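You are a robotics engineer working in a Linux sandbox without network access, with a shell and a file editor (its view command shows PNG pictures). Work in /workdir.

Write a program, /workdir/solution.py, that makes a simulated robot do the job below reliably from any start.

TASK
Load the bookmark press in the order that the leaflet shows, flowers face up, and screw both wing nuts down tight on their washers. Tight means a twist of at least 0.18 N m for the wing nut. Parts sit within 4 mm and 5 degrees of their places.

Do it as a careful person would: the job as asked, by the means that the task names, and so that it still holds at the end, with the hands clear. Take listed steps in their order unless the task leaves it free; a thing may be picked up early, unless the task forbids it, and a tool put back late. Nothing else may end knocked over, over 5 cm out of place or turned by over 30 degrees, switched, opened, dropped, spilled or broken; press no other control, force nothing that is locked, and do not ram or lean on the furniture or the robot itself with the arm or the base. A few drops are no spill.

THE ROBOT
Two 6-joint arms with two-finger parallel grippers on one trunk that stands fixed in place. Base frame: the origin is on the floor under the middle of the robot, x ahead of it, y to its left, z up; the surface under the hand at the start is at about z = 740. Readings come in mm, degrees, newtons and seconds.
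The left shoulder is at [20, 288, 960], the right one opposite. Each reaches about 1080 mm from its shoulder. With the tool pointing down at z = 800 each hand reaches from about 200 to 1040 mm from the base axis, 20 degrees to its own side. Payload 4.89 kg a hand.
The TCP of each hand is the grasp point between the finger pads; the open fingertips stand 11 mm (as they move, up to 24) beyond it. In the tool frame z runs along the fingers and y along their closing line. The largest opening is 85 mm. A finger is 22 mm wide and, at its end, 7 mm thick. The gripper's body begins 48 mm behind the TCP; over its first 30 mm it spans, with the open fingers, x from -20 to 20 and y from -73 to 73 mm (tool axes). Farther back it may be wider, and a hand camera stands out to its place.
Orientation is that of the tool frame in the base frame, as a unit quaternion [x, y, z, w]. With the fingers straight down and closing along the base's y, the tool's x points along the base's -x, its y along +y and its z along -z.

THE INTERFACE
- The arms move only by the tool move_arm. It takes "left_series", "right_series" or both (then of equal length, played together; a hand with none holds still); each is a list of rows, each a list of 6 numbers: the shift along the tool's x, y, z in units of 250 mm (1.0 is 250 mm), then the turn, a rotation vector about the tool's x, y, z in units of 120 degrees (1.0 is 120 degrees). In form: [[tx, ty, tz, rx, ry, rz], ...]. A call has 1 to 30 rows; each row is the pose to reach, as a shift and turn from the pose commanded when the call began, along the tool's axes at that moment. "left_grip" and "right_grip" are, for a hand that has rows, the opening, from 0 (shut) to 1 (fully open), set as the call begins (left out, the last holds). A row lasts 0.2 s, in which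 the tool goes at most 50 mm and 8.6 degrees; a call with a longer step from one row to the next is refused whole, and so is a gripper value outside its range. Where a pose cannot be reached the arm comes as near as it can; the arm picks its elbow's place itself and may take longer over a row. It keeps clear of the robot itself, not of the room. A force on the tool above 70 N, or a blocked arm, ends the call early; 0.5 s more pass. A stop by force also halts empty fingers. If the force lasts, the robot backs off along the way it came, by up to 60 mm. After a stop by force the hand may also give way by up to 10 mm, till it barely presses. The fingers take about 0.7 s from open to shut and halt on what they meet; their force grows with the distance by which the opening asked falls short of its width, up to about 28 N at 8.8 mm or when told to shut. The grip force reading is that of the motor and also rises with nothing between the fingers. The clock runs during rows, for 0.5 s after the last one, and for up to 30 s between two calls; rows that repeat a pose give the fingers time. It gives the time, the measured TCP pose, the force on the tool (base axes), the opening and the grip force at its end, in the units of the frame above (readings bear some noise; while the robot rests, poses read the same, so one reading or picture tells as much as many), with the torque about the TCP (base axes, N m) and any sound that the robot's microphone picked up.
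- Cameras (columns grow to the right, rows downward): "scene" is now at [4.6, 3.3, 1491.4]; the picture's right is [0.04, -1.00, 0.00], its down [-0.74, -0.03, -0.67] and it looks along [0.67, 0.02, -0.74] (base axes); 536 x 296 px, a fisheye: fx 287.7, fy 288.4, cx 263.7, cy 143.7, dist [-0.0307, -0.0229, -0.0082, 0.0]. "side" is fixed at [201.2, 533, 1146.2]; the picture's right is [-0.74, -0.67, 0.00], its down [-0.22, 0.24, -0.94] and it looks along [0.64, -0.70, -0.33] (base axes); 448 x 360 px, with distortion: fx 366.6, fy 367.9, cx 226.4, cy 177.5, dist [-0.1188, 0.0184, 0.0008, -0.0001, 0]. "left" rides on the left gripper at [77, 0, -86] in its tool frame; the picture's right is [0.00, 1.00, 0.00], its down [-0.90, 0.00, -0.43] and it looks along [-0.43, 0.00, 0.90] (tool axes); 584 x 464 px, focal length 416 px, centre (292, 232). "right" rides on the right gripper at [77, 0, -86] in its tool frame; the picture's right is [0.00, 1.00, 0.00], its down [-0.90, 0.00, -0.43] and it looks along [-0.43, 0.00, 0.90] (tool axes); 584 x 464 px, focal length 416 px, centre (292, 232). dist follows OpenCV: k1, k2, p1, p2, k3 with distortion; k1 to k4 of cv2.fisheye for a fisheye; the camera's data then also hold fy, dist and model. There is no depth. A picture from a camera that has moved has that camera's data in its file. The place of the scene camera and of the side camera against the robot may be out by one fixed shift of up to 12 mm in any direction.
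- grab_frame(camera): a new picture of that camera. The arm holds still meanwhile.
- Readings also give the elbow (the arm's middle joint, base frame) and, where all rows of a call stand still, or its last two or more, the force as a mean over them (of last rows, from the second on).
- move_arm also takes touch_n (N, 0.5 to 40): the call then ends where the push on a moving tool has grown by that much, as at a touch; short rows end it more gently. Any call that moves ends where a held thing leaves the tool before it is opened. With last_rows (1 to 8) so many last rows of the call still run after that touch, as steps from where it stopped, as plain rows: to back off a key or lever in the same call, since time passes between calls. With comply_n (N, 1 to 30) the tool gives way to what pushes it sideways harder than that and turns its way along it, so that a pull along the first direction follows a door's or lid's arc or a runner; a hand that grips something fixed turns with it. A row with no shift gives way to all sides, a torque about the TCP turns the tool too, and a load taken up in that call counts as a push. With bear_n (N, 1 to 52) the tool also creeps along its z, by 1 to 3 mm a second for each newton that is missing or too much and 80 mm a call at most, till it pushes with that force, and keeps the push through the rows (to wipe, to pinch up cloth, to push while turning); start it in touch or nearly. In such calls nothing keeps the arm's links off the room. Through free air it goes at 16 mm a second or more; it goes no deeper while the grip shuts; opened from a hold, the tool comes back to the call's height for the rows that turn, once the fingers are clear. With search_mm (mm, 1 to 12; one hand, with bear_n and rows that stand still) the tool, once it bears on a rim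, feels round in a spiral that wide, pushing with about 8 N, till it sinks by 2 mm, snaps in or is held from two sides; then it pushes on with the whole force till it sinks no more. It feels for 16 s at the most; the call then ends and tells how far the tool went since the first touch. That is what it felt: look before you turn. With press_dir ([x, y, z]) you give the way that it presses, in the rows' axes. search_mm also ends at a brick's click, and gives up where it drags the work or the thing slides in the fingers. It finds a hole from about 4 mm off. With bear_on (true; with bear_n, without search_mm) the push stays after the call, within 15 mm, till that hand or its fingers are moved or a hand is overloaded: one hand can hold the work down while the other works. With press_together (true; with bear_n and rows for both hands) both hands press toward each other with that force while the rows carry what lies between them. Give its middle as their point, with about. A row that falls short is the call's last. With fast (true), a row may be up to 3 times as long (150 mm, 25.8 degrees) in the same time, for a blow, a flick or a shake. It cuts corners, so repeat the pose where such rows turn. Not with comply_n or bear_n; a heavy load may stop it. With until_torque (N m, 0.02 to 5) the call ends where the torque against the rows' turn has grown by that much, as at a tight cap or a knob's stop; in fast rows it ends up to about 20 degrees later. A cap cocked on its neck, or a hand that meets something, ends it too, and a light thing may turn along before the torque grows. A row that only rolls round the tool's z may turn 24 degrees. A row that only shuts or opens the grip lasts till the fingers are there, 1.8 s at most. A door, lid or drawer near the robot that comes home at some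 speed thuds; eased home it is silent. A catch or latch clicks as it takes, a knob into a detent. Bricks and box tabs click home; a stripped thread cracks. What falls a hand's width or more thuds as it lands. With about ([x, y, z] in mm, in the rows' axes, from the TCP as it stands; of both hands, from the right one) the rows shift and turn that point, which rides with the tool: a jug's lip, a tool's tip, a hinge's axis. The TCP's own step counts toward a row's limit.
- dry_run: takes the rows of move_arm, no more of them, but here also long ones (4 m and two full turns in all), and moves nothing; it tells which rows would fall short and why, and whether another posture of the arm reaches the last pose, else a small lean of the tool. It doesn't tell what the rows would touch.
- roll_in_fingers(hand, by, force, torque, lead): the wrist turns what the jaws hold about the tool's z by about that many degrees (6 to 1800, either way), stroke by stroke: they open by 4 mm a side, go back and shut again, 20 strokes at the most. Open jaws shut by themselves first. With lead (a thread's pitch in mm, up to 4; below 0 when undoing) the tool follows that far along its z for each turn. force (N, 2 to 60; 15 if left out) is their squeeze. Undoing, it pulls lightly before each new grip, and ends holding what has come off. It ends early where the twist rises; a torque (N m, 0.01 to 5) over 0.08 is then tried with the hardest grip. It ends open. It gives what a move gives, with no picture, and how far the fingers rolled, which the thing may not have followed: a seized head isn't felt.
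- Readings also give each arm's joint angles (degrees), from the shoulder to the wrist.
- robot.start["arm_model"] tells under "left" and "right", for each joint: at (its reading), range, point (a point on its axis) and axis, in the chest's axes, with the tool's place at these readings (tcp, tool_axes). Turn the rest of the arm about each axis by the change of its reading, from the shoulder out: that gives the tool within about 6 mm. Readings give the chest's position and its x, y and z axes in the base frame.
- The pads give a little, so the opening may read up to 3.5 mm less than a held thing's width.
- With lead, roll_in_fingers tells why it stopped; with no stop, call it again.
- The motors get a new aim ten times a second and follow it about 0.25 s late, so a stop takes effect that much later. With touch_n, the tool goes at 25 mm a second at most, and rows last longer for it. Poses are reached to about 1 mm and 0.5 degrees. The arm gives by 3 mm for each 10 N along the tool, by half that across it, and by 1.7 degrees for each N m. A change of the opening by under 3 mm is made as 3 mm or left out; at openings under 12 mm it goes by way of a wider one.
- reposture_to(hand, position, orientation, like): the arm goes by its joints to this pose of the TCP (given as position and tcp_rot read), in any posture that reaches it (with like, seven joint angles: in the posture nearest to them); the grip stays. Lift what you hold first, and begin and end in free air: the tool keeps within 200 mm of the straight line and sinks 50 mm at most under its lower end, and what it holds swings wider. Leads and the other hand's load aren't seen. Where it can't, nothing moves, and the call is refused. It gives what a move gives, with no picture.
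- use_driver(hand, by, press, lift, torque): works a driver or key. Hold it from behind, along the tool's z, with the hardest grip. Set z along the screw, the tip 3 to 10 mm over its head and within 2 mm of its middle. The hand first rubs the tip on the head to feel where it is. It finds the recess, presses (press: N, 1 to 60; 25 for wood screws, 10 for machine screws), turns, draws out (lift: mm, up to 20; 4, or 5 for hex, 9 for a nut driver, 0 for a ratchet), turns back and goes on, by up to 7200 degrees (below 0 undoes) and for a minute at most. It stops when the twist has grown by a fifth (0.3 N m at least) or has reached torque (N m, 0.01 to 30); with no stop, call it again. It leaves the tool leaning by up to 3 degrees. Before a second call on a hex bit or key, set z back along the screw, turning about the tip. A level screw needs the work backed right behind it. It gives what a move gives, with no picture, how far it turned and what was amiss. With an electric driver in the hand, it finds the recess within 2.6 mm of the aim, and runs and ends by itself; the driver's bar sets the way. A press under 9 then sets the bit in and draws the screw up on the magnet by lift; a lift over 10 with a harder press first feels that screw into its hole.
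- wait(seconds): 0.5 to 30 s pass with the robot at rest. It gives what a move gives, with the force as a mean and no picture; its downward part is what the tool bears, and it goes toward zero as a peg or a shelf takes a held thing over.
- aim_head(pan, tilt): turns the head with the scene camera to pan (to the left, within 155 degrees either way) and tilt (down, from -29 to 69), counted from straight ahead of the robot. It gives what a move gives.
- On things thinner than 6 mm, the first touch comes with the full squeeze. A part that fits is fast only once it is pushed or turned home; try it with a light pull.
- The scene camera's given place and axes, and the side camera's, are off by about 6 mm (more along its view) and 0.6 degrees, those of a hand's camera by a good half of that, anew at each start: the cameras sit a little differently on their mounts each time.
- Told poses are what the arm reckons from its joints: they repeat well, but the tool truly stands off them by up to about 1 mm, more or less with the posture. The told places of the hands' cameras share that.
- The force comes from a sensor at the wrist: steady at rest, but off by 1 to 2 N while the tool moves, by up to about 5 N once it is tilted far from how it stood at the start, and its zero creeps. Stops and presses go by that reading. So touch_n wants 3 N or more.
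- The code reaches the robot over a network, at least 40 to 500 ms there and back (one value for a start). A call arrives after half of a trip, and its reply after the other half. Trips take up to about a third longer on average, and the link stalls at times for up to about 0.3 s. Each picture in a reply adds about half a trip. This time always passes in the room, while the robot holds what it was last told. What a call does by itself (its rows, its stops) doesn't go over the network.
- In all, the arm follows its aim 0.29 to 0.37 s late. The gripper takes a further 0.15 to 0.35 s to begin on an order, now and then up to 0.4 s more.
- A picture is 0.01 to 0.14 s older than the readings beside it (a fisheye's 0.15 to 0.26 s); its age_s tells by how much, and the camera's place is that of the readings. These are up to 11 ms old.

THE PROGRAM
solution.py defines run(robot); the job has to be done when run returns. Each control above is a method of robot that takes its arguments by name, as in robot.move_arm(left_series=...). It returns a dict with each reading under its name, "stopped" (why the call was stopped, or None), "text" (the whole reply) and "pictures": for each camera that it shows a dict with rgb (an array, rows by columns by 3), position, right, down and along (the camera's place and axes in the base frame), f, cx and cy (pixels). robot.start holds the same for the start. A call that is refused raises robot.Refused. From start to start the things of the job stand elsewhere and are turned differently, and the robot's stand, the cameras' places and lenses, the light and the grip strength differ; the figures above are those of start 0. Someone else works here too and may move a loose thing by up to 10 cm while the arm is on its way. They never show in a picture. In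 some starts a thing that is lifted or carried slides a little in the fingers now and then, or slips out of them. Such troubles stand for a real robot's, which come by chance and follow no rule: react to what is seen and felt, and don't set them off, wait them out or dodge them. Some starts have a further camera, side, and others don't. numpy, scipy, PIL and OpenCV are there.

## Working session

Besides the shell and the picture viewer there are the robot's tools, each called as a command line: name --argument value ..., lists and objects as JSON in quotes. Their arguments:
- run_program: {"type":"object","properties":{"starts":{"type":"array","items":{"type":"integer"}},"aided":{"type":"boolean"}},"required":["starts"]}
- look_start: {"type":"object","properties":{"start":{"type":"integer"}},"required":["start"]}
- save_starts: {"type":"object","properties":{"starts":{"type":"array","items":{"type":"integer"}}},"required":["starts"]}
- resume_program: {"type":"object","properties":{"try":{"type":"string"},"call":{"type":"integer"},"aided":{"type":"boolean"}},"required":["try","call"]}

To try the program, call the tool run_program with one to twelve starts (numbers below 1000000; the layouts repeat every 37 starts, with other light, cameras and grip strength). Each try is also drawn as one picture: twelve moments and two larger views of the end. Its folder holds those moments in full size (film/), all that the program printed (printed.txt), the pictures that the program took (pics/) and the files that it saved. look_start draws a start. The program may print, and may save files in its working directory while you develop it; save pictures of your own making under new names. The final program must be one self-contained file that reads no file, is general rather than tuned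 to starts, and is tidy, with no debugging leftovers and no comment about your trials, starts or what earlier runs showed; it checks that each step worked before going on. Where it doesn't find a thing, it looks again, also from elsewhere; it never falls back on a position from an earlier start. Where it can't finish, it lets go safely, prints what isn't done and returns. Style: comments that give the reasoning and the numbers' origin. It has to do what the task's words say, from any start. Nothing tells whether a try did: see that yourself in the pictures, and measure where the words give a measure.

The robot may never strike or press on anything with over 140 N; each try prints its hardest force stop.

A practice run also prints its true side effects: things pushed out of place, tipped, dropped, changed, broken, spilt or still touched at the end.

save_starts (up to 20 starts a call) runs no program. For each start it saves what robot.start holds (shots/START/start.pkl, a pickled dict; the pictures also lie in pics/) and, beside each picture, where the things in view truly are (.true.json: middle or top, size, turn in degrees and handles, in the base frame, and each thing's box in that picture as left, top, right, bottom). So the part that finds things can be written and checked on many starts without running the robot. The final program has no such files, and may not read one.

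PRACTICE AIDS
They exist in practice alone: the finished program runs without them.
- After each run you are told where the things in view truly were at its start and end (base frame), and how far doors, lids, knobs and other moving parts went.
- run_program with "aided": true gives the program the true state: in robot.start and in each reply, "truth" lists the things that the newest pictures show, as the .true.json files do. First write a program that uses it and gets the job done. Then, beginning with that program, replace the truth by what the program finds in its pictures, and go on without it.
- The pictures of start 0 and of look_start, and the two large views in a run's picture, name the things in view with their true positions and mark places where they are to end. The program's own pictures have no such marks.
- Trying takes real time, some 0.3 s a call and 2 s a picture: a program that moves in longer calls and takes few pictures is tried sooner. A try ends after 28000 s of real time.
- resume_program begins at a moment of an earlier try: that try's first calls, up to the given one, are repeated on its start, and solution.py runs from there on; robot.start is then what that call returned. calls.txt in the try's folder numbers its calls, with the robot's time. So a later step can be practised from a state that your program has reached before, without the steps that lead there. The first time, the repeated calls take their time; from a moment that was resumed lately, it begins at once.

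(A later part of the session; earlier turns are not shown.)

```bash
cd /workdir; cat src/d_bench.py src/e_plan.py
```

```text
# ---------------------------------------------------------------------------------------------
# What is known of the table
# ---------------------------------------------------------------------------------------------
class Press(Thing):
    """The base, with what has been put on it so far. Its two ends are called 1 and -1."""

    def __init__(self):
        super().__init__("base", np.zeros(6))
        self.layers = ["base"]
        self.fittings = {1: [], -1: []}    # "washer", "nut" and at last "tight", for either stud

    top = property(lambda self: self.z + sum(SIZE[kind][2] for kind in self.layers))

    def stud(self, end):
        return Thing("stud", [*(self.xy + end * STUD_SPAN * unit(self.yaw)), self.z, 0, 0, 0])

    def near_end(self, hand):
        return min((1, -1), key=lambda end: hand.distance(self.stud(end).xy))

    def inward(self, end):
        """The tool's yaw that has the camera over this end's stud and the TCP over the middle."""
        return heading(-end * unit(self.yaw))

    def seen_at(self, xy, yaw, table):
        """Take over a sighting, so that the two ends keep their names."""
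        self.place = np.array([*xy, table, 0, 0, self.yaw + half_turn(yaw - self.yaw)])

    def find_in(self, view, layers):
        """The last of these layers, if the view shows it with the studs through it."""
        *lower, kind = layers
        underside = view.table + sum(SIZE[layer][2] for layer in lower)
        return next((slab for slab in find_slabs(view, kind, underside)
                     if abs(slab.z - underside) < 10 and studs_show(view, slab)), None)

    def shows_on(self, view, end):
        """What a view from above shows on the stud at this end."""
        seat = [*self.stud(end).xy, self.top + SIZE["washer"][2]]
        brass = view.tone(ring_edge(seat, 9.5, 36)[0])[:, 2]
        nut = np.array([*seat, 0, 0, 0]) + [0, 0, 3, 0, 0, 0]
        metal = view.shows(ring_edge(nut[:3] + [0, 0, HUB_TOP], 5, 36)[0], "nut", "white", "dark")
        debug("on stud", np.percentile(brass, [25, 50, 75]), metal.mean(), wing_heading(view, nut))
        return ["washer"] * bool(np.median(brass) < -0.5) + ["nut"] * bool(metal.mean() > 0.5)


class Bench:
    """The loose parts, the press, the rests, and where nothing else takes up the table."""
    PITCH = 3.0

    def __init__(self):
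        self.loose, self.rests, self.press = [], [], Press()
        self.cells = grid(*WORK_AREA, self.PITCH)
        self.free = np.zeros(self.cells.shape[:2], bool)

    def map_table(self, views, movable=()):
        free = np.any([view.shows(at_height(self.cells, view.table), "table", "shade")
                       for view in views], 0)
        for thing in movable:
            # In the views a part's top and its shadow lie beside its outline.
            free |= thing.distance(self.cells) < 10 + 0.4 * (thing.top - thing.z)
        # The floor can have the table's colour, but the table's wooden rim parts the two.
        patches = ndimage.label(ndimage.binary_opening(free, iterations=2))[0]
        self.free = patches == np.bincount(patches[patches > 0]).argmax()

    def take_stock(self, views):
        """Find everything anew. Returns whether the press was seen."""
        press = self.press
        # After a mishap the last layer may not have stayed on.
        for layers in [press.layers] + [press.layers[:-1]] * (len(press.layers) > 1):
            tops = [top for view in views if (top := press.find_in(view, layers))]
            if tops:
                top = max(tops, key=lambda top: top.quality)
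                press.layers = layers
                press.seen_at(top.xy, top.yaw, views[0].table)
                break
        else:
            return False
        self.loose = []
        for kind in SHEETS + ("board",) + SMALL:
            things = [thing for view in views for thing in find_loose(view, kind)]
            self.loose += [thing for thing in distinct(things, 12 if kind in SMALL else 45)
                           if press.distance(thing.xy) > 6]
        if not self.rests:
            self.rests = [Thing("rest", [*sheet.xy, press.z, 0, 0, sheet.yaw])
                          for sheet in self.all(*SHEETS)]
        self.map_table(views, self.loose + [press])
        return True

    def all(self, *kinds):
        return [thing for thing in self.loose if thing.kind in kinds]

    def room(self, things):
        """For each cell, how far off the nearest of these things is, or anything not of the kit."""
        free = self.free.copy()
        for thing in list(things) + self.rests:
            free &= thing.distance(self.cells) > 0
        return ndimage.distance_transform_edt(np.pad(free, 1))[1:-1, 1:-1] * self.PITCH

    def at_cells(self, values, xy):
        return read_at(values.astype(np.float32), ((xy - WORK_AREA[0]) / self.PITCH)[..., ::-1])

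    def in_the_way(self, pose, opening, of, margin=3.0):
        """What the gripper would come nearer than this to, at a pose for the part named."""
        things = self.loose + (self.rests if of.kind in SMALL else [])
        if of is not self.press:
            things = things + [self.press, self.press.stud(1), self.press.stud(-1)]
        points = pose[:3] + skin(opening) @ axes_of(pose).T
        return [thing for thing in things if thing is not of and thing.distance(pose[:2]) < 200
                and thing.clearance(points) < margin]


# ---------------------------------------------------------------------------------------------
# Planning grips and places
# ---------------------------------------------------------------------------------------------
# What a small part needs between itself and the press to be gripped. A nut's wings dictate how the
# gripper stands, so its wide side may face the press.
BERTH = {"washer": 16.0, "nut": 38.0}


def tool_yaws(yaw):
    """The one or two tool yaws along this line that the last joint reaches, the smaller first."""
    yaws = half_turn(yaw) + np.array([0, 180, -180])
    return yaws[np.abs(yaws) <= 140]


def edge_pose(xy, z, yaw, lean, gap):
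    """The pose, leant away from the camera's side, that has the fingertips' lowest edge here."""
    pose = make_pose(xy, z, yaw, lean * unit(yaw))
    pose[:3] -= axes_of(pose) @ [FINGER_WIDTH / 2, 0, tip_length(gap)]
    return pose


def settle_height(hand, thing):
    """A picture tells a part's height to a millimetre or two; what it can lie on tells the rest."""
    supports = hand.table + np.array([0, REST_TOP] if thing.kind in SHEETS else [0])
    thing.place[2] = supports[np.abs(supports - thing.z).argmin()]


def on_rest(hand, thing):
    return abs(thing.z - hand.table - REST_TOP) < 2


class Grip:
    """A way to take a part by its middle. A rough grip only serves to bring a small part to a
    better place: it may lean, and it leaves it to the pads to turn a nut's wings into line."""

    def __init__(self, hand, thing, yaw, lean=0.0, rough=False):
        self.hand, self.thing, self.yaw, self.lean, self.rough = hand, thing, yaw, lean, rough
        self.widest = SIZE[thing.kind][0] if rough else GRIP_WIDTH[thing.kind]
        self.opening = round(self.widest + 12)

    def pose(self):
        hand, thing, yaw = self.hand, self.thing, self.yaw
        if not self.rough and thing.kind != "washer":
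            yaw += half_turn(thing.yaw - yaw)
        # The fingertips go as low as they can on the thin parts, but stay off what these lie on.
        tips = {"washer": 1.2, "nut": 1.2, "board": 4.0, "base": 7.0}.get(thing.kind, 0.8)
        if on_rest(hand, thing):
            tips = REST_BAR_TOP + 0.5 - REST_TOP
        short = np.interp(self.lean, [0, 15], [FINGER_WIDTH / 2, 5])
        return edge_pose(thing.xy - short * unit(yaw), thing.z + tips, yaw, self.lean,
                         GRIP_WIDTH[thing.kind])


def find_grip(bench, thing, hands, rough=False):
    """The plainest grip that is in reach and has room, or None."""
    grips = []
    for hand in sorted(hands, key=lambda hand: hand.distance(thing.xy)):
        if rough or thing.kind == "washer":
            yaws = heading(hand.outward(thing.xy)) + np.array(sorted(range(-90, 91, 15), key=abs))
        else:
            yaws = tool_yaws(thing.yaw)
        grips += [Grip(hand, thing, yaw, lean, rough) for yaw in yaws
                  for lean in (range(0, 33, 4) if rough else [0])]
    grips = [grip for grip in grips if grip.hand.reaches(grip.pose())]
    ways = sorted(itertools.product(grips, (10, 3)), key=lambda way: (way[0].lean, -way[1]))
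    return next((grip for grip, margin in ways
                 if not bench.in_the_way(grip.pose(), grip.opening, thing, margin)), None)


def nearest(hands, thing):
    return min(hands, key=lambda hand: hand.distance(thing.xy))


def raked(slab, hands):
    """The places, 10 mm apart, that a slab passes when it is drawn broadside into reach."""
    hand, way = nearest(hands, slab), [slab]
    while hand.distance(way[-1].xy) > hand.span:
        if len(way) > 20:
            raise Trouble(f"the {slab.kind} can't be drawn into reach")
        way.append(Thing(slab.kind, way[-1].place - [*(10 * unit(half_turn(slab.yaw + 90))), 0, 0, 0, 0]))
    return way


def footprint(xy, yaw):
    """Points all over a slab's outline, for an array of places."""
    local = grid((-LENGTH / 2, -WIDTH / 2), (LENGTH, WIDTH), 1)[:177:16, :55:27].reshape(-1, 2)
    return np.asarray(xy)[..., None, :] + local @ np.array([unit(yaw), unit(yaw + 90)])


def well_sited(bench, hands):
    """Whether both hands can load the press, each can work its own stud from its own side, and
    the top board can be drawn into reach with room left for a finger."""
    press = bench.press
    return (all(hand.distance(press.xy) < hand.span for hand in hands)
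            and abs(half_turn(press.yaw - 90)) < 30
            and all(raked(board, hands)[-1].distance(footprint(press.xy, press.yaw)).min() > 28
                    for board in bench.all("board")))


def choose_site(bench, hands):
    """A place for the press where it is well sited and leaves room to draw the top board into
    reach, and the small parts that have to give way to it; as few of these as can be."""
    press = bench.press
    fixed = [thing for thing in bench.loose if thing.kind not in SMALL]
    room = bench.room(fixed)
    spots = bench.cells[::2, ::2].reshape(-1, 2)
    spots = spots[np.all([hand.distance(spots) < hand.span - 8 for hand in hands], 0)]
    boards = [raked(board, hands)[-1] for board in bench.all("board")]
    best = None
    for yaw in range(70, 111, 10):
        points = footprint(spots, yaw)
        spare = bench.at_cells(room, points).min(-1)
        for board in boards:
            spare = np.minimum(spare, board.distance(points).min(-1) - 35)
        cost = (np.linalg.norm(spots - press.xy, axis=1) / 200 + abs(yaw - 90) / 50
                + np.maximum(25 - spare, 0) / 6 + 100 * (spare < 8))
        for thing in bench.all(*SMALL):
            cost += thing.distance(points).min(-1) < BERTH[thing.kind]
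        if best is None or cost.min() < best[0]:
            best = cost.min(), Thing("base", [*spots[cost.argmin()], press.z, 0, 0, yaw])
    if best[0] >= 100:
        raise Trouble("there is no room for the press within both hands' reach")
    site = best[1]
    return site, [thing for thing in bench.all(*SMALL)
                  if thing.distance(footprint(site.xy, site.yaw)).min() < BERTH[thing.kind]]


def choose_spot(bench, grip, hands, keep_off):
    """Where to put a small part down: in both hands' reach, with room all round, near by."""
    thing = grip.thing
    room = bench.room([other for other in bench.loose if other is not thing])
    # The press is tall, so it wants a wider berth than the flat things.
    for other in [bench.press, *keep_off]:
        room = np.minimum(room, other.distance(bench.cells) - 25)
    score = np.minimum(room, 36) - np.linalg.norm(bench.cells - thing.xy, axis=-1) / 50
    score[np.any([hand.distance(bench.cells) > hand.span - 10 for hand in hands], 0)] = -np.inf
    for index in np.argsort(-score, axis=None)[:600:3]:
        spot = bench.cells.reshape(-1, 2)[index]
        pose = grip.pose() + [*(spot - thing.xy), 0, 0, 0, 0]
        if room.flat[index] > 14 and not bench.in_the_way(pose, grip.opening, thing, 6):
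            return spot
    raise Trouble(f"there is no room to put the {thing.kind} down")
```

```bash
cd /workdir; cat src/f_job.py src/g_run.py
```

```text
# ---------------------------------------------------------------------------------------------
# The job
# ---------------------------------------------------------------------------------------------
TWIST = 0.35       # N m: twice what the task asks, as the wrist's reading scatters by 0.03
WING_ROOM = 46     # an opening that clears a nut's wings however they stand


class Job:
    def __init__(self, robot):
        self.hands = [Hand(robot, "left"), Hand(robot, "right")]
        self.bench = Bench()
        self.press = self.bench.press
        self.order = None        # the layers as the leaflet shows them
        self.surveyed = False
        self.origin = None       # where the part in hand was taken from

    def other(self, hand):
        return self.hands[hand is self.hands[0]]

    def use(self, hand):
        self.other(hand).park()
        return hand

    # -- getting to know the table ----------------------------------------------------------------
    def look_around(self, hand, yaw):
        """Four views of this hand's side of the table, from 380 mm: about a pixel a millimetre."""
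        self.use(hand)
        ys = (150, -60) if hand.side == "left" else (-430, -170)
        views = []
        for x, y in ((720, ys[0]), (930, ys[0]), (930, ys[1]), (720, ys[1])):
            hand.travel(hand.viewpoint(np.array([x, y, hand.table]), 380, yaw), rest=2, opening=OPEN)
            views.append(hand.look())
        return views

    def touch_table(self, hand, views):
        """Feel the table's height with shut fingers, on the roomiest bare spot in easy reach."""
        bench = Bench()
        bench.map_table(views)
        room = bench.room([]) * (hand.distance(bench.cells) < hand.span - 25)
        pose = make_pose(bench.cells.reshape(-1, 2)[room.argmax()], TABLE + tip_length(0))
        hand.travel(raised(pose, 25), opening=0)
        touched = hand.feel(raised(pose, -15))
        if not touched or abs(hand.position[2] - pose[2]) > 4:
            raise Trouble("the table wasn't felt where it should be")
        hand.table = hand.position[2] - tip_length(0)
        hand.go(raised(pose, 60), rest=0)

    def calibrate(self, hand, views):
        """Find how the camera really sits on the hand, from six views of one blotter's flowers."""
        blotters = [thing for view in views for kind in BLOTTERS for thing in find_loose(view, kind)]
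        if not blotters:
            raise Trouble("no blotter was seen")
        blotter = min(blotters, key=lambda thing: hand.distance(thing.xy))
        settle_height(hand, blotter)
        across, views = half_turn(blotter.yaw + 90), []
        # Turns about the tool tell where the camera is, changes of height how it is tilted, and
        # level shifts how it is turned.
        for yaw, height, ahead, aside in ((0, 85, 20, 0), (0, 160, 20, 70), (0, 160, -70, -70),
                                          (-90, 85, 0, 0), (90, 85, 0, 0), (120, 120, 20, 0)):
            yaw += across
            xy = blotter.xy + ahead * unit(yaw) + aside * unit(yaw + 90)
            hand.travel(make_pose(xy, hand.table + height, yaw), rest=2, opening=OPEN)
            views.append(hand.look())
        error, misfit = fit_mount(views, blotter)
        debug("cal", hand.side, hand.table, error, misfit)
        if misfit > 0.5:
            raise Trouble("the camera's views don't agree")
        hand.mount_error, hand.calibrated = error, True

    def missing(self):
        """The kinds of which fewer lie about than are still to go on."""
        press = self.press
        wanted = [kind for kind in BLOTTERS + ("card",) * 4 + ("board",) + SMALL * 2]
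        for kind in press.layers + press.fittings[1] + press.fittings[-1]:
            if kind in wanted:
                wanted.remove(kind)
        return {kind for kind in wanted if len(self.bench.all(kind)) < wanted.count(kind)}

    def survey(self):
        """Find the press and all loose parts; from other sides too, if any don't show."""
        views = []
        for yaw in (0, 70, -70):
            for hand in self.hands:
                new = self.look_around(hand, yaw)
                if not hand.calibrated:
                    self.touch_table(hand, new)
                    self.calibrate(hand, [view.anew() for view in new])
                views += [view.anew() for view in new]
            self.surveyed = self.bench.take_stock(views)
            debug("stock", self.press.place, self.press.layers[-1], [(t.kind, *t.xy.astype(int).tolist()) for t in self.bench.loose])
            if self.surveyed and not self.missing():
                return
        if not self.surveyed:
            raise Trouble("the press wasn't seen")

    def study_leaflet(self):
        """The leaflet stands behind the kit, at some 1130 mm. The hand that is leant toward it has
        its camera below the fingers, so the picture is upside down."""
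        hand = self.use(self.hands[1])
        middle = np.mean([thing.xy[1] for thing in self.bench.rests + [self.press]])
        for x, aside in itertools.product((790, 750), (0, -60, 60, -120, 120)):
            hand.travel(make_pose((x, middle + aside), TABLE + 260, 0, (54, 0)), rest=2, opening=OPEN)
            self.order = read_leaflet(hand.look().rgb[::-1, ::-1])
            if self.order:
                print("The leaflet's order:", ", ".join(self.order))
                hand.park()
                return
        hand.park()
        raise Trouble("the leaflet couldn't be read")

    # -- close looks ------------------------------------------------------------------------------
    def look_at(self, hand, thing, yaw):
        """Measure a loose part's place from nearby, just before it is touched."""
        distance, row = (200, 110) if thing.kind in SMALL else (230, 200)
        pose = hand.viewpoint(np.array([*thing.xy, thing.top]), distance, yaw, row)
        self.use(hand).travel(raised(pose, max(0, TRAVEL_Z - pose[2])), rest=2, opening=OPEN)
        view = hand.look()
        found = [seen for seen in find_loose(view, thing.kind)
                 if np.linalg.norm(seen.xy - thing.xy) < 15]
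        if not found:
            raise Trouble(f"the {thing.kind} isn't where it was")
        if thing.kind in BLOTTERS and not face_of(view, found[0])[1]:
            raise Trouble(f"the {thing.kind} blotter doesn't lie flowers up")
        thing.place = found[0].place
        settle_height(hand, thing)

    def look_at_press(self, hand, end):
        """Check the top layer, and measure the studs from straight above the one at this end: the
        layers have 1.2 mm of play on them, which is all that the next one has to spare."""
        press, kind = self.press, self.press.layers[-1]
        self.use(hand).travel(make_pose(press.xy, TRAVEL_Z, press.inward(end)), rest=2,
                              opening=None if hand.held else OPEN)
        view = hand.look()
        press.place[2] = hand.table
        top = Thing(kind, [*press.xy, press.top - SIZE[kind][2], 0, 0, press.yaw])
        top = refit(view, top, (0, 1, 2, 5), 7, holes=False)
        debug("top", kind, top and (top.top - press.top, face_of(view, top)))
        if top is None or abs(top.top - press.top) > 5 or face_of(view, top)[0] != kind:
            raise Trouble(f"the press doesn't show where it was, with the {kind} on top")
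        press.seen_at(top.xy, top.yaw, hand.table)
        near = find_stud(view, press.stud(end), 4)
        if near is None:
            raise Trouble("the stud doesn't show where it should")
        press.place[:2] += near - press.stud(end).xy
        if not hand.held and "nut" not in press.fittings[-end]:
            far, seen, found = fit_outline(view, flanks_outline(press.top - press.z + 8),
                                           press.stud(-end).place, (0, 1), (6, 3, 2))
            debug("far", far - press.stud(-end).place, seen, found)
            if found[:2].min() > 0.5:
                yaw = heading(far[:2] - near)
                press.seen_at(near + STUD_SPAN * unit(yaw), yaw, hand.table)
        if kind == "board" and press.shows_on(view, end) != press.fittings[end][:2]:
            press.fittings[end] = press.shows_on(view, end)
            raise Trouble("the stud doesn't carry what it should")
        return view

    # -- taking and putting down ------------------------------------------------------------------
    def pick(self, grip):
        """Take a part that has just been looked at."""
        hand, thing, pose = grip.hand, grip.thing, grip.pose()
        hand.travel(raised(pose, 24), opening=grip.opening, rest=3)
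        seen = refit(hand.look(), Thing(thing.kind, thing.place), (0, 1), 3, thing is not self.press) if thing is not self.press or len(self.press.layers) == 1 else thing
        if seen is None or np.linalg.norm(seen.xy - thing.xy) > 3.5:
            raise Trouble(f"the {thing.kind} has been moved")
        if hand.feel(pose, step=4):
            if hand.position[2] > pose[2] + 1.5:
                raise Trouble(f"the fingers met something beside the {thing.kind}")
            pose[2] = hand.position[2] + 0.5
        hand.settle(pose, 0.5)
        gap = hand.grip(0)
        debug("pick", hand.side, thing.kind, thing.place, "miss", hand.pose - pose, "gap", gap)
        if not GRIP_WIDTH[thing.kind] - 4 < gap < grip.widest + 2.5:
            raise Trouble(f"the {thing.kind} wasn't gripped")
        # The pads have centred it and turned it into line.
        across = unit(pose[3] + 90)
        thing.place[:2] -= across * (across @ (thing.xy - hand.position[:2]))
        thing.place[5] += half_turn(hand.pose[3] - thing.yaw)
        hand.take(thing)
        self.origin = Thing(thing.kind, thing.place)
        if thing is not self.press:
            self.bench.loose.remove(thing)
        hand.go(raised(pose, 24), step=10, rest=0)

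    def check_hold(self, hand, view):
        """Measure how the part lies in the fingers. Returns how far that differs from before."""
        before = hand.load()
        thing = refit(view, before, {"washer": (0, 1), "nut": (0, 1, 5)}.get(hand.held, (0, 1, 2, 4, 5)), 7)
        if thing is None:
            raise Trouble(f"the {hand.held} doesn't sit in the fingers as it should")
        slid = np.linalg.norm(thing.corners() - before.corners(), axis=1).max()
        # A small part is seen at a slant here, less well than it was before the grip.
        if thing.kind not in SMALL or np.linalg.norm(thing.xy - before.xy) > 0.8:
            hand.take(thing)
        return slid

    def release(self, hand, opening):
        hand.grip(opening)
        hand.held = None
        hand.go(raised(hand.aim, 24), step=10, rest=0)

    def put_down(self, hand, xy, z, yaw):
        pose = hand.pose_for(xy, z + 0.3, yaw)
        hand.travel(raised(pose, 24))
        hand.feel(pose, step=3)
        thing = hand.load()
        self.release(hand, hand.gap + 12)
        if thing.kind == "base":
            self.press.place = np.array([*thing.xy, z, 0, 0, thing.yaw])
        else:
            self.bench.loose.append(Thing(thing.kind, [*thing.xy, z, 0, 0, thing.yaw]))

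    # -- bringing things within reach -------------------------------------------------------------
    def shift(self, thing, keep_off=()):
        """Take a small part to where either hand can grip it plainly."""
        grip = (find_grip(self.bench, thing, self.hands)
                or find_grip(self.bench, thing, self.hands, rough=True))
        if grip is None:
            raise Trouble(f"no hand can get at the {thing.kind}")
        spot = choose_spot(self.bench, grip, self.hands, keep_off)
        self.look_at(grip.hand, thing, grip.yaw)
        self.pick(grip)
        self.put_down(grip.hand, spot, thing.z, thing.yaw)

    def plain_grip(self, slab, hand, yaw):
        """The grip of a slab nearest to this yaw, once no small part lies under the fingers."""
        grip = Grip(hand, slab, min(tool_yaws(slab.yaw), key=lambda other: abs(other - yaw)))
        for thing in self.bench.in_the_way(grip.pose(), grip.opening, slab):
            if thing.kind in SMALL:
                self.shift(thing, [slab])
        return grip

    def site_press(self):
        site, in_the_way = choose_site(self.bench, self.hands)
        debug("site", site.place, [(t.kind, t.xy) for t in in_the_way])
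        for thing in in_the_way:
            self.shift(thing, [site])
        hand = nearest(self.hands, self.press)
        grip = self.plain_grip(self.press, hand, 0)
        self.look_at_press(hand, min((1, -1), key=lambda end: abs(self.press.inward(end) - grip.yaw)))
        self.pick(grip)
        turn = min(tool_yaws(site.yaw) - hand.aim[3], key=abs)
        self.put_down(hand, site.xy, hand.table, self.press.yaw + turn)

    def rake(self, slab):
        """Draw a slab nearer with two fingertips behind its far edge. A leant tool reaches 100 mm
        farther than an upright one, but couldn't grip so thin an edge."""
        hand, way = nearest(self.hands, slab), raked(slab, self.hands)
        for thing in self.bench.all(*SMALL):
            if min(thing.distance(footprint(place.xy, place.yaw)).min() for place in way) < 2:
                return self.shift(thing, way)
        yaw, opening = half_turn(slab.yaw + 90), 40    # so open, the fingers pass between the battens
        tips = max(slab.z + (-0.7 if on_rest(hand, slab) else 1.0), slab.top - 9)

        def behind(place, gap):
            for lean in range(0, 37, 2):
                # The fingers' leaning flank meets the slab's upper edge before their tips do.
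                beyond = WIDTH / 2 + gap + (slab.top - tips) * np.tan(np.radians(lean))
                pose = edge_pose(place.xy + beyond * unit(yaw), tips, yaw, lean, opening)
                if hand.reaches(pose):
                    return pose
            raise Trouble(f"the {slab.kind} is out of reach")

        start, stroke = behind(slab, 7), [behind(place, 0) for place in way]
        debug("rake", hand.side, slab.kind, slab.place, start, stroke[-1], [t.kind for p in stroke for t in self.bench.in_the_way(p, opening, slab)])
        hand.travel(raised(start, 24), opening=opening, rest=3)
        if hand.feel(start, step=3):
            raise Trouble(f"the fingers met something behind the {slab.kind}")
        hand.go(*stroke, step=5, touch_n=10)
        hand.go(hand.aim + [*(5 * unit(yaw)), 0, 0, 0, 0], raised(hand.aim, 24) + [*(5 * unit(yaw)), 0, 0, 0, 0], step=10, rest=0)
        slab.place = way[-1].place

    # -- loading ----------------------------------------------------------------------------------
    def load_layer(self, kind):
        press = self.press
        slabs = self.bench.all(kind)
        if not slabs:
            raise Trouble(f"no {kind} is to be seen")
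        # Of the cards, the one that is easiest to reach.
        hand, slab = min(itertools.product(self.hands, slabs), key=lambda pair: pair[0].distance(pair[1].xy))
        end = press.near_end(hand)
        grip = self.plain_grip(slab, hand, press.inward(end))
        self.look_at_press(hand, end)
        self.look_at(hand, slab, grip.yaw)
        if not hand.reaches(raised(grip.pose(), 30)):
            return self.rake(slab)
        self.pick(grip)
        self.thread_slab(hand, end)
        # A sheet is let go of a little high, as the fingertips stand out below it.
        self.lower(hand, press.top + (3.5 if kind in SHEETS else 0.3))
        self.release(hand, WIDTH + 14)
        press.layers.append(kind)

    def thread_slab(self, hand, end):
        """Bring the holes over the studs, the nearer of which shows through its hole, and start
        the slab on them."""
        press, stud = self.press, self.press.stud(end)
        yaw = hand.load().yaw + press.inward(end) - hand.aim[3]
        yaw = press.yaw + 180 * round((yaw - press.yaw) / 180)
        for _ in range(5):
            pose = hand.pose_for(press.xy, stud.top + 5, yaw)
            hand.travel(pose, height=pose[2] + 15 * (hand.aim[2] < stud.top - 20))
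            hand.settle(pose)
            view = hand.look()
            if self.check_hold(hand, view) > 1.5:
                continue
            seen = find_stud(view, stud, 2)
            if seen is None or np.linalg.norm(seen - stud.xy) > 1.0:
                raise Trouble("the stud doesn't show through the hole")
            pose = hand.pose_for(press.xy + seen - stud.xy, stud.top + 5, yaw)
            hand.settle(pose)
            touched = hand.feel(raised(pose, -13))
            # A slab that has come down on a stud's end tilts in the fingers before it is felt.
            slid = self.check_hold(hand, hand.look())
            debug("in", touched, slid, hand.force)
            if slid < 2.0 and hand.load().z < stud.top - 4:
                return
        raise Trouble(f"the {hand.held} wouldn't go on the studs")

    def lower(self, hand, z):
        """Slide the held part down the studs. Its rubbing on them may be taken for a touch."""
        pose = raised(hand.aim, z - hand.load().z)
        for _ in range(3):
            if not hand.feel(pose, step=5) or hand.position[2] < pose[2] + 2:
                break
        debug("lower", hand.pose - pose, hand.force)

    def fit(self, kind):
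        """Put a washer or a nut on one of the studs that wait for it."""
        press, things = self.press, self.bench.all(kind)
        if not things:
            raise Trouble(f"no {kind} is to be seen")
        ends = [end for end, parts in press.fittings.items() if len(parts) == SMALL.index(kind)]
        ways = [(grip, end) for hand, end, thing in itertools.product(self.hands, ends, things)
                if hand.distance(press.stud(end).xy) < hand.span
                and (grip := find_grip(self.bench, thing, [hand]))]
        if not ways:
            return self.shift(things[0])
        grip, end = min(ways, key=lambda way: way[0].hand.distance(way[0].thing.xy)
                        + way[0].hand.distance(press.stud(way[1]).xy))
        hand = grip.hand
        self.look_at(hand, grip.thing, grip.yaw)
        self.pick(grip)
        self.start_on_stud(hand, end)
        if kind == "washer":
            self.lower(hand, press.top + 1)
            self.release(hand, GRIP_WIDTH[kind] + 12)
        else:
            # The thread takes within a turn, if the nut is pushed lightly meanwhile.
            hand.roll(220, 8, bear_n=6)
            hand.grip(WING_ROOM)
            hand.aim = hand.pose.copy()
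            self.release(hand, WING_ROOM)
        press.fittings[end].append(kind)

    def start_on_stud(self, hand, end):
        press = self.press
        for _ in range(3):
            self.check_hold(hand, self.look_at_press(hand, end))
            stud, turn = press.stud(end), 110 - hand.aim[3] if hand.held == "nut" else 0
            pose = hand.pose_for(stud.xy, stud.top + 3, hand.load().yaw + turn)
            hand.travel(pose)
            hand.settle(pose, 0.25)
            touched = hand.feel(raised(pose, -10.5), step=1.5)
            debug("start", touched, hand.load().z - stud.top, hand.force)
            if hand.load().z < stud.top - 4:
                return
        raise Trouble(f"the {hand.held} wouldn't go on the stud")

    # -- tightening -------------------------------------------------------------------------------
    def hold_press(self, hand, end):
        """Clamp this end of the press, which would spin at a third of the twist. The hand leans out
        to leave the other one room, and its body stays above a nut at this end."""
        press, away = self.press, end * unit(self.press.yaw)
        pose = make_pose(press.xy + 70 * away, hand.table + 33, press.inward(end), -25 * away)
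        pose[:3] -= tip_length(WIDTH) * axes_of(pose)[:, 2]
        hand.travel(raised(pose, 70), opening=80)
        if hand.feel(pose, step=5) or abs(hand.grip(0) - WIDTH) > 3:
            raise Trouble("the press couldn't be held")

    def tighten(self, end):
        press = self.press
        hand = self.hands[press.stud(end).xy[1] < press.xy[1]]
        view = self.look_at_press(hand, end)
        nut = Thing("nut", [*press.stud(end).xy, press.top + SIZE["washer"][2], 0, 0, 0])
        # The last joint has the same room to either side of the arm's own heading.
        middle = heading(hand.outward(nut.xy))
        wings = wing_heading(view, nut.place + [0, 0, 4, 0, 0, 0])[0]
        # The pads are long enough to hold the hub from this one height all its way down.
        pose = make_pose(nut.xy, nut.z + 2.5 + tip_length(GRIP_WIDTH["nut"]), middle + 45 + half_turn(wings - middle - 45))
        hand.travel(raised(pose, 45), opening=WING_ROOM)
        self.hold_press(self.other(hand), -end)
        if hand.feel(pose, step=4):
            raise Trouble("the fingers met something beside the nut")
        # The thread's pitch is 1 mm, and the nut takes it 7 mm above the washer.
        for stroke in range(20):
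            zero = hand.torque[2]
            gap = hand.grip(0, pose)
            if gap < 10:
                raise Trouble("the nut wasn't gripped")
            stopped = hand.roll(pose[3] - middle + 90, 12, until_torque=0.1)
            debug("stroke", stroke, stopped, gap, hand.pose, hand.force, hand.torque)
            tight = stopped and self.twist(hand, zero, middle - 160)
            hand.grip(WING_ROOM)
            if tight:
                break
            hand.roll(-180, 24)
            pose[3] = hand.aim[3]
        else:
            raise Trouble("the nut doesn't come tight")
        seen = refit(hand.look(), Thing("nut", [*nut.place[:5], hand.pose[3] + 35]), (2, 5), 4)
        debug("seated", seen and seen.z - nut.z)
        press.fittings[end].append("tight")
        self.let_go()

    def twist(self, hand, zero, last_yaw):
        """Turn on in small steps, reading the twist at rest. The hub slips in the pads until the
        wings bear on them, some 45 degrees on; from there the twist rises by 0.1 N m a degree."""
        trace = []
        while (twist := hand.torque[2] - zero) < TWIST and hand.pose[3] > last_yaw:
            hand.roll(2.5 if twist < TWIST / 2 else 1.2, 3)
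            trace.append((round(hand.pose[3]), round(hand.torque[2] - zero, 2)))
        debug("twist", np.array(trace).tolist())
        return twist >= TWIST

    # -- the whole --------------------------------------------------------------------------------
    def let_go(self):
        """Put back what a hand still holds, open the fingers, and raise both hands."""
        for hand in self.hands:
            if hand.held and hand.gap > GRIP_WIDTH[hand.held] - 5:
                self.put_down(hand, self.origin.xy, self.origin.z, self.origin.yaw)
            hand.held = None
            if hand.aim[2] < TRAVEL_Z - 1:
                hand.grip(max(hand.gap + 14, 0))
                hand.move(raised(hand.aim, TRAVEL_Z - hand.aim[2]), step=15)

    def next_step(self):
        """What is to be done now, as a name and a call; None when the job is done."""
        press, fittings = self.press, self.press.fittings
        if not self.surveyed:
            return "look over the table", self.survey
        if self.order is None:
            return "read the leaflet", self.study_leaflet
        if all("tight" in parts for parts in fittings.values()):
            return None
        if not well_sited(self.bench, self.hands):
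            return "bring the press within both hands' reach", self.site_press
        if len(press.layers) < len(self.order):
            kind = self.order[len(press.layers)]
            return f"put on layer {len(press.layers)} ({kind})", lambda: self.load_layer(kind)
        if not all(fittings.values()):
            return "put on a washer", lambda: self.fit("washer")
        for end, parts in fittings.items():
            if parts[-1] == "nut":
                return "tighten a wing nut", lambda: self.tighten(end)
        return "put on a wing nut", lambda: self.fit("nut")


def run(robot):
    job, troubles = Job(robot), 0
    while step := job.next_step():
        name, action = step
        try:
            if not job.surveyed:
                job.let_go()
            action()
        except (Trouble, robot.Refused) as trouble:
            print(f"While trying to {name}: {trouble}")
            job.surveyed, troubles = False, troubles + 1
            if troubles > 2:
                break
    job.let_go()
    for hand in job.hands:
        hand.park()
```

```bash
cd /workdir; cat src/c_calibrate.py src/c_leaflet.py; cat dev/mk.sh dev/rec.py dev/x1.py dev/ed.py dev/data.py
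```

```text
def match_patch(template, view, middle, reach, pitch):
    """The pixel at which a view shows the middle of this top view of a patch, or None."""
    half = (len(template) - 1) / 2 * pitch + reach
    area = at_height(middle[:2] + grid((-half, -half), (half + 0.01, half + 0.01), pitch), middle[2])
    match = cv2.matchTemplate(read_at(view.rgb, view.project(area), cv2.INTER_CUBIC), template,
                              cv2.TM_CCOEFF_NORMED)
    i, j = np.unravel_index(match.argmax(), match.shape)
    if match[i, j] < 0.9 or min(i, j) == 0 or max(i, j) == len(match) - 1:
        return None
    between = [0.5 * (a - c) / (a - 2 * b + c) for a, b, c in (match[i - 1:i + 2, j],
                                                                 match[i, j - 1:j + 2])]
    return view.project(middle + [*((np.array([i, j]) + between) * pitch - reach), 0])


def fit_mount(views, blotter):
    """The camera's mounting error that makes all views agree on where the blotter's three flowers
    are, and what misfit is left, in pixels. The first view is the pattern for the others."""
    pitch, error = 0.4, views[0].hand.mount_error
    flowers = at_height([blotter.xy + along * unit(blotter.yaw) for along in (-36, 0, 36)],
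                        blotter.z + SIZE[blotter.kind][2])
    patch = at_height(grid((-16, -16), (16.01, 16.01), pitch), 0)
    for reach in (14, 4):
        sightings = []
        for number, flower in enumerate(flowers):
            template = read_at(views[0].rgb, views[0].project(flower + patch), cv2.INTER_CUBIC)
            pixels = [(view, match_patch(template, view, flower, reach, pitch)) for view in views]
            sightings += [(view, number, pixel) for view, pixel in pixels if pixel is not None]

        def misses(values):
            for view in views:
                view.mount(values[:6])
            flowers[:, :2] = values[6:].reshape(-1, 2)
            return np.concatenate([view.project(flowers[number]) - pixel
                                   for view, number, pixel in sightings])

        if any(sum(seen is view for seen, _, _ in sightings) < 2 for view in views):
            return error, np.inf
        values = least_squares(misses, np.append(error, flowers[:, :2])).x
        error, misfit = values[:6], misses(values).std()
    return error, misfit


# The leaflet's inks, taken like COLOURS but against its paper. Each step's drawing shows the new
# part in full colour above the earlier ones, which are faded.
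INKS = {"card": (-0.75, 0.33, -0.52), "pink": (-0.5, 0.33, 0.05), "blue": (-0.45, -0.24, 0.15),
        "green": (-0.35, -0.15, -0.38), "faded wood": (-0.35, 0.14, -0.22), "paper": (0, 0, 0),
        "line": (-0.8, 0, 0)}


def drawing_rows(tones):
    """The rows of five evenly spaced drawings, from the top down, as pixels (row, column)."""
    ink = cv2.morphologyEx(tones[..., 0], cv2.MORPH_BLACKHAT, np.ones((61, 61))) > 0.2
    # Drop lines and lettering, and fill in the pale layers. A drawing is some 60 x 30 pixels.
    ink = cv2.morphologyEx(ink.astype(np.float32), cv2.MORPH_OPEN, np.ones((5, 9)))
    ink = cv2.morphologyEx(ink, cv2.MORPH_CLOSE, np.ones((13, 1)))
    spots = np.reshape(peaks(cv2.GaussianBlur(ink, (0, 0), 17, sigmaY=10), 0.35, (41, 61)), (-1, 2))
    rows = []
    for first in sorted(spots, key=lambda spot: spot[0]):
        row = [first]
        while len(beside := spots[(np.abs(spots - row[-1] - [0, 70]) < [18, 24]).all(1)]):
            row.append(beside[0])
        if len(row) == 5:
            rows.append(row)
    return rows


def read_leaflet(rgb):
    """The order of the layers, from an upright picture of the leaflet; None if it isn't legible.
    The first two rows show the base, the eight sheets and the top board."""
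    tones = tones_of(rgb)
    rows = drawing_rows(tones)
    if len(rows) != 2:
        return None
    shares = []
    for row, column in (rows[0] + rows[1])[1:9]:
        cell = tones[max(row - 26, 0):row + 10, max(column - 28, 0):column + 28].reshape(-1, 1, 3)
        cell = cell - np.median(cell[cell[..., 0] >= np.percentile(cell[..., 0], 85)], 0)
        nearest = np.linalg.norm((cell - list(INKS.values())) * [0.5, 1, 1], axis=-1).argmin(1)
        shares.append(np.bincount(nearest, minlength=len(INKS)) / len(nearest))
    order = ["white"] * len(shares)    # the one sheet that is drawn without ink
    for kind in ["card"] * 4 + ["pink", "blue", "green"]:
        left = np.array(shares)[:, list(INKS).index(kind)] * np.equal(order, "white")
        if left.max() < 0.05:
            return None
        order[left.argmax()] = kind
    return ["base", *order, "board"]
#!/bin/bash
# mk.sh [extra.py] [run call] -> solution.py for development (state of that run at that call, for resume_program)
cd /workdir; cat src/*.py dev/rec.py > solution.py
if [ -n "$2" ]; then python - "$2" "$3" >> solution.py <<'P'
import sys,base64,zlib,pickle
print("import base64,zlib\nSTATE=zlib.decompress(base64.b64decode(%r))"%base64.b64encode(zlib.compress(pickle.load(open(f'runs/{sys.argv[1]}/states.pkl','rb'))[int(sys.argv[2])])))
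P
fi
[ -s "$1" ] && cat $1 >> solution.py; python -m pyflakes solution.py 2>/dev/null | grep -v "STATE\|redefinition"; python -c "import ast;ast.parse(open('/workdir/solution.py').read())"


# ---- development only: record every view, log every call ----
import pickle as _pk, inspect, traceback, sys as _sys
REC=[]; JOB=[]; LOG=open('log.txt','w')
np.set_printoptions(precision=2,suppress=True,linewidth=250,legacy='1.25')
def debug(*what): print('   >>',*what,file=LOG); LOG.flush()
def _look(self):
    g=self.robot.grab_frame(camera=self.side); v=View(self,g['pictures'][self.side])
    names=[f.function for f in inspect.stack()[1:4]]
    REC.append(dict(name=names[0],by=names[1],n=self.robot.n,side=self.side,tcp=self.position.copy(),gap=self.gap,table=self.table,mount=self.mount_error.copy(),colour=self.table_colour,pic=g['pictures'][self.side],truth=g.get('truth'),
       load=(self.held,self.load().place) if self.held else None, press=(JOB[0].press.place.copy(),list(JOB[0].press.layers),{k:list(v) for k,v in JOB[0].press.fittings.items()})))
    debug('view',len(REC)-1)
    return v
Hand.look=_look
def state(job):
    return _pk.dumps(dict(hands=[{k:v for k,v in h.__dict__.items() if k in('table','mount_error','table_colour','held','hold','parked','aim','calibrated')} for h in job.hands],
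        loose=[(t.kind,t.place,t.quality) for t in job.bench.loose],rests=[(t.kind,t.place) for t in job.bench.rests],free=np.packbits(job.bench.free),press=(job.press.place,job.press.layers,job.press.fittings),
        job={k:v for k,v in job.__dict__.items() if k in('order','surveyed')}))
STATES={}
_ji=Job.__init__; _ns=Job.next_step
def _init(self,robot):
    _ji(self,robot); JOB[:]=[self]
    if 'STATE' in globals():
        st=_pk.loads(STATE)
        for h,d in zip(self.hands,st['hands']):
            h.__dict__.update(d)
            if np.abs(h.aim-h.pose).max()>2: h.aim=h.pose.copy()
        b=self.bench; b.loose=[Thing(*t) for t in st['loose']]; b.rests=[Thing(*t) for t in st['rests']]; b.free=np.unpackbits(st['free'])[:b.free.size].reshape(b.free.shape)>0
        self.press.place,self.press.layers,self.press.fittings=st['press']; self.__dict__.update(st['job'])
def _next(self):
    step=_ns(self); r=self.hands[0].robot; STATES[r.n]=state(self); debug('STEP',r.n,step and step[0]); return step
Job.__init__=_init; Job.next_step=_next
class Logged:
    def __init__(s,robot): s.r=robot; s.start=robot.start; s.Refused=robot.Refused; s.n=0
    def __getattr__(s,name):
        def call(**k):
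            s.n+=1
            a={key:(f'{len(v)} rows to {np.round(np.array(v[-1])*[250,250,250,120,120,120],1).tolist()}' if key.endswith('series') else round(v,2) if isinstance(v,float) else v) for key,v in k.items()}
            where=[f.function for f in inspect.stack()[1:8] if f.function not in('_call','move','go','_look','run','_run','<module>','<lambda>','_run_code')]
            LOG.write(f'#{s.n} {"<".join(where[:3])} {name} {a}\n')
            try: r=getattr(s.r,name)(**k)
            except s.Refused as e: debug('REFUSED',e); raise
            if name!='grab_frame':
                side='left' if 'left_series' in k else 'right'
                notes=[l for l in r['text'].split('\n') if not l.startswith(('left_','right_','time_s','chest','head')) and 'joints allow' not in l]
                LOG.write(f"   t={r['time_s']} p={pose_of(r[side+'_position'],Rotation.from_quat(r[side+'_tcp_rot']).as_matrix()).round(1)} F={r[side+'_ft_force']} T={r[side+'_torque']} gap={r[side+'_finger_gap']} {'NOTE '+str(notes) if notes else ''}\n")
            LOG.flush(); return r
        return call
_run=run
def run(robot):
    try: _run(Logged(robot))
    except Exception: traceback.print_exc(file=_sys.stdout)
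    for r in REC: r['pic']=dict(r['pic'],rgb=cv2.imencode('.png',np.ascontiguousarray(r['pic']['rgb']))[1])
    _pk.dump(REC,open('rec.pkl','wb')); _pk.dump(STATES,open('states.pkl','wb'))
    print('end',JOB[0].press.layers[-1],JOB[0].press.fittings)
_so=Press.shows_on
def _shows(self,view,end): debug('shows',_so(self,view,end),self.fittings[end]); return self.fittings[end][:2]
Press.shows_on=_shows
def sub(f,*pairs):
    f='/workdir/src/'+f; s=open(f).read()
    for a,b in pairs:
        assert s.count(a)==1,(f,a,s.count(a))
        s=s.replace(a,b)
    open(f,'w').write(s)
def between(f,a,b,new):
    f='/workdir/src/'+f; s=open(f).read(); assert s.count(a)==1,(a,s.count(a)); i=s.index(a); j=s.index(b,i+1) if b else len(s)
    open(f,'w').write(s[:i]+new+s[j:])
import sys,pickle,glob,json,types,numpy as np,cv2
np.set_printoptions(precision=2,suppress=True,linewidth=200)
S=types.ModuleType('S')
def load(parts=None):
    for f in sorted(glob.glob('/workdir/src/*.py')):
        exec(compile(open(f).read(),f,'exec'),S.__dict__)
load()
KIND={'press base':'base','cover card':'card','top board':'board','thick washer':'washer','wing nut':'nut','white blotter':'white','pink blotter':'pink','blue blotter':'blue','green blotter':'green'}
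class FH:
    def __init__(s,side,tcp,gap,table=740.,mount=None,colour=None):
        s.side=side; s.position=np.array(tcp,float); s.gap=gap; s.table=table; s.mount_error=np.zeros(6) if mount is None else mount; s.table_colour=colour
        s.root=np.array([60,420 if side=='left' else -420,960.])
def view(r):
    v=S.View(FH(r['side'],r['tcp'],r['gap'],r['table'],r['mount'],r.get('colour')),r['pic']); v.name=r['name']; v.truth=r.get('truth'); v.rec=r; return v
def rec(run): return [view(r) for r in pickle.load(open(glob.glob(f'/workdir/runs/{run}/rec.pkl')[0],'rb'))]
def alltruth(vs):
    T={(t['name'],tuple(t['centre'])):t for v in vs for t in (v.truth or []) if 'yaw' in t}
    return [(KIND[t['name']],np.array(t['centre']),t['yaw']) for t in T.values() if t['name'] in KIND]
def startviews(s):
    from truth import things
    st=pickle.load(open(f'/workdir/shots/{s}/start.pkl','rb')); out=[]
    for side in('left','right'):
        v=S.View(FH(side,st[side+'_position'],85),st['pictures'][side]); v.name='start'; v.truth=things(s); out.append(v)
    return out
RUNS=['007_start3','007_start4','008_start1','008_start5','008_start8','008_start16','008_start21','008_start34']
def show(ims,cols,scale=1,out='/workdir/tmp/m.png'):
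    from mont import mont
    mont([np.ascontiguousarray(i[...,::-1]) if i.ndim==3 else cv2.cvtColor(i,cv2.COLOR_GRAY2BGR) for i in ims],out,cols,scale)
def rec(run):
    out=[];col={}
    for r in pickle.load(open(f'/workdir/runs/{run}/rec.pkl','rb')):
        if r.get('colour') is None: r['colour']=col.get(r['side'])
        v=view(r); col[r['side']]=v.hand.table_colour; out.append(v)
    return out
def crec(run):
    M=pickle.load(open('/workdir/dev/mounts.pkl','rb')); return [view(dict(v.rec,mount=M[run,v.hand.side])) for v in rec(run)]
def ortho(v,c,yaw,z,hx,hy,p=0.2):
    g=S.grid((-hx,-hy),(hx+.01,hy+.01),p)@np.array([S.unit(yaw),S.unit(yaw+90)])+c[:2]
    return S.read_at(v.rgb,v.project(S.at_height(g,z)),cv2.INTER_CUBIC)
PAL=np.array([[90,90,90],[40,40,40],[80,30,0],[255,255,255],[255,130,200],[60,120,255],[60,220,60],[170,100,40],[240,200,120],[140,50,20],[255,220,0],[0,255,255],[0,0,0]],np.uint8)
def rec(run):
    out=[];col={}
    for r in pickle.load(open(f'/workdir/runs/{run}/rec.pkl','rb')):
        if r['pic']['rgb'].ndim<3: r['pic']['rgb']=cv2.imdecode(r['pic']['rgb'],-1)
        if r.get('colour') is None: r['colour']=col.get(r['side'])
        v=view(r); col[r['side']]=v.hand.table_colour; out.append(v)
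    return out
def recs(run,*idx):
    R=pickle.load(open(f'/workdir/runs/{run}/rec.pkl','rb')); out=[]
    for i in idx:
        r=R[i]; r['pic']['rgb']=cv2.imdecode(r['pic']['rgb'],-1) if r['pic']['rgb'].ndim<3 else r['pic']['rgb']; out.append(view(r))
    return out
```

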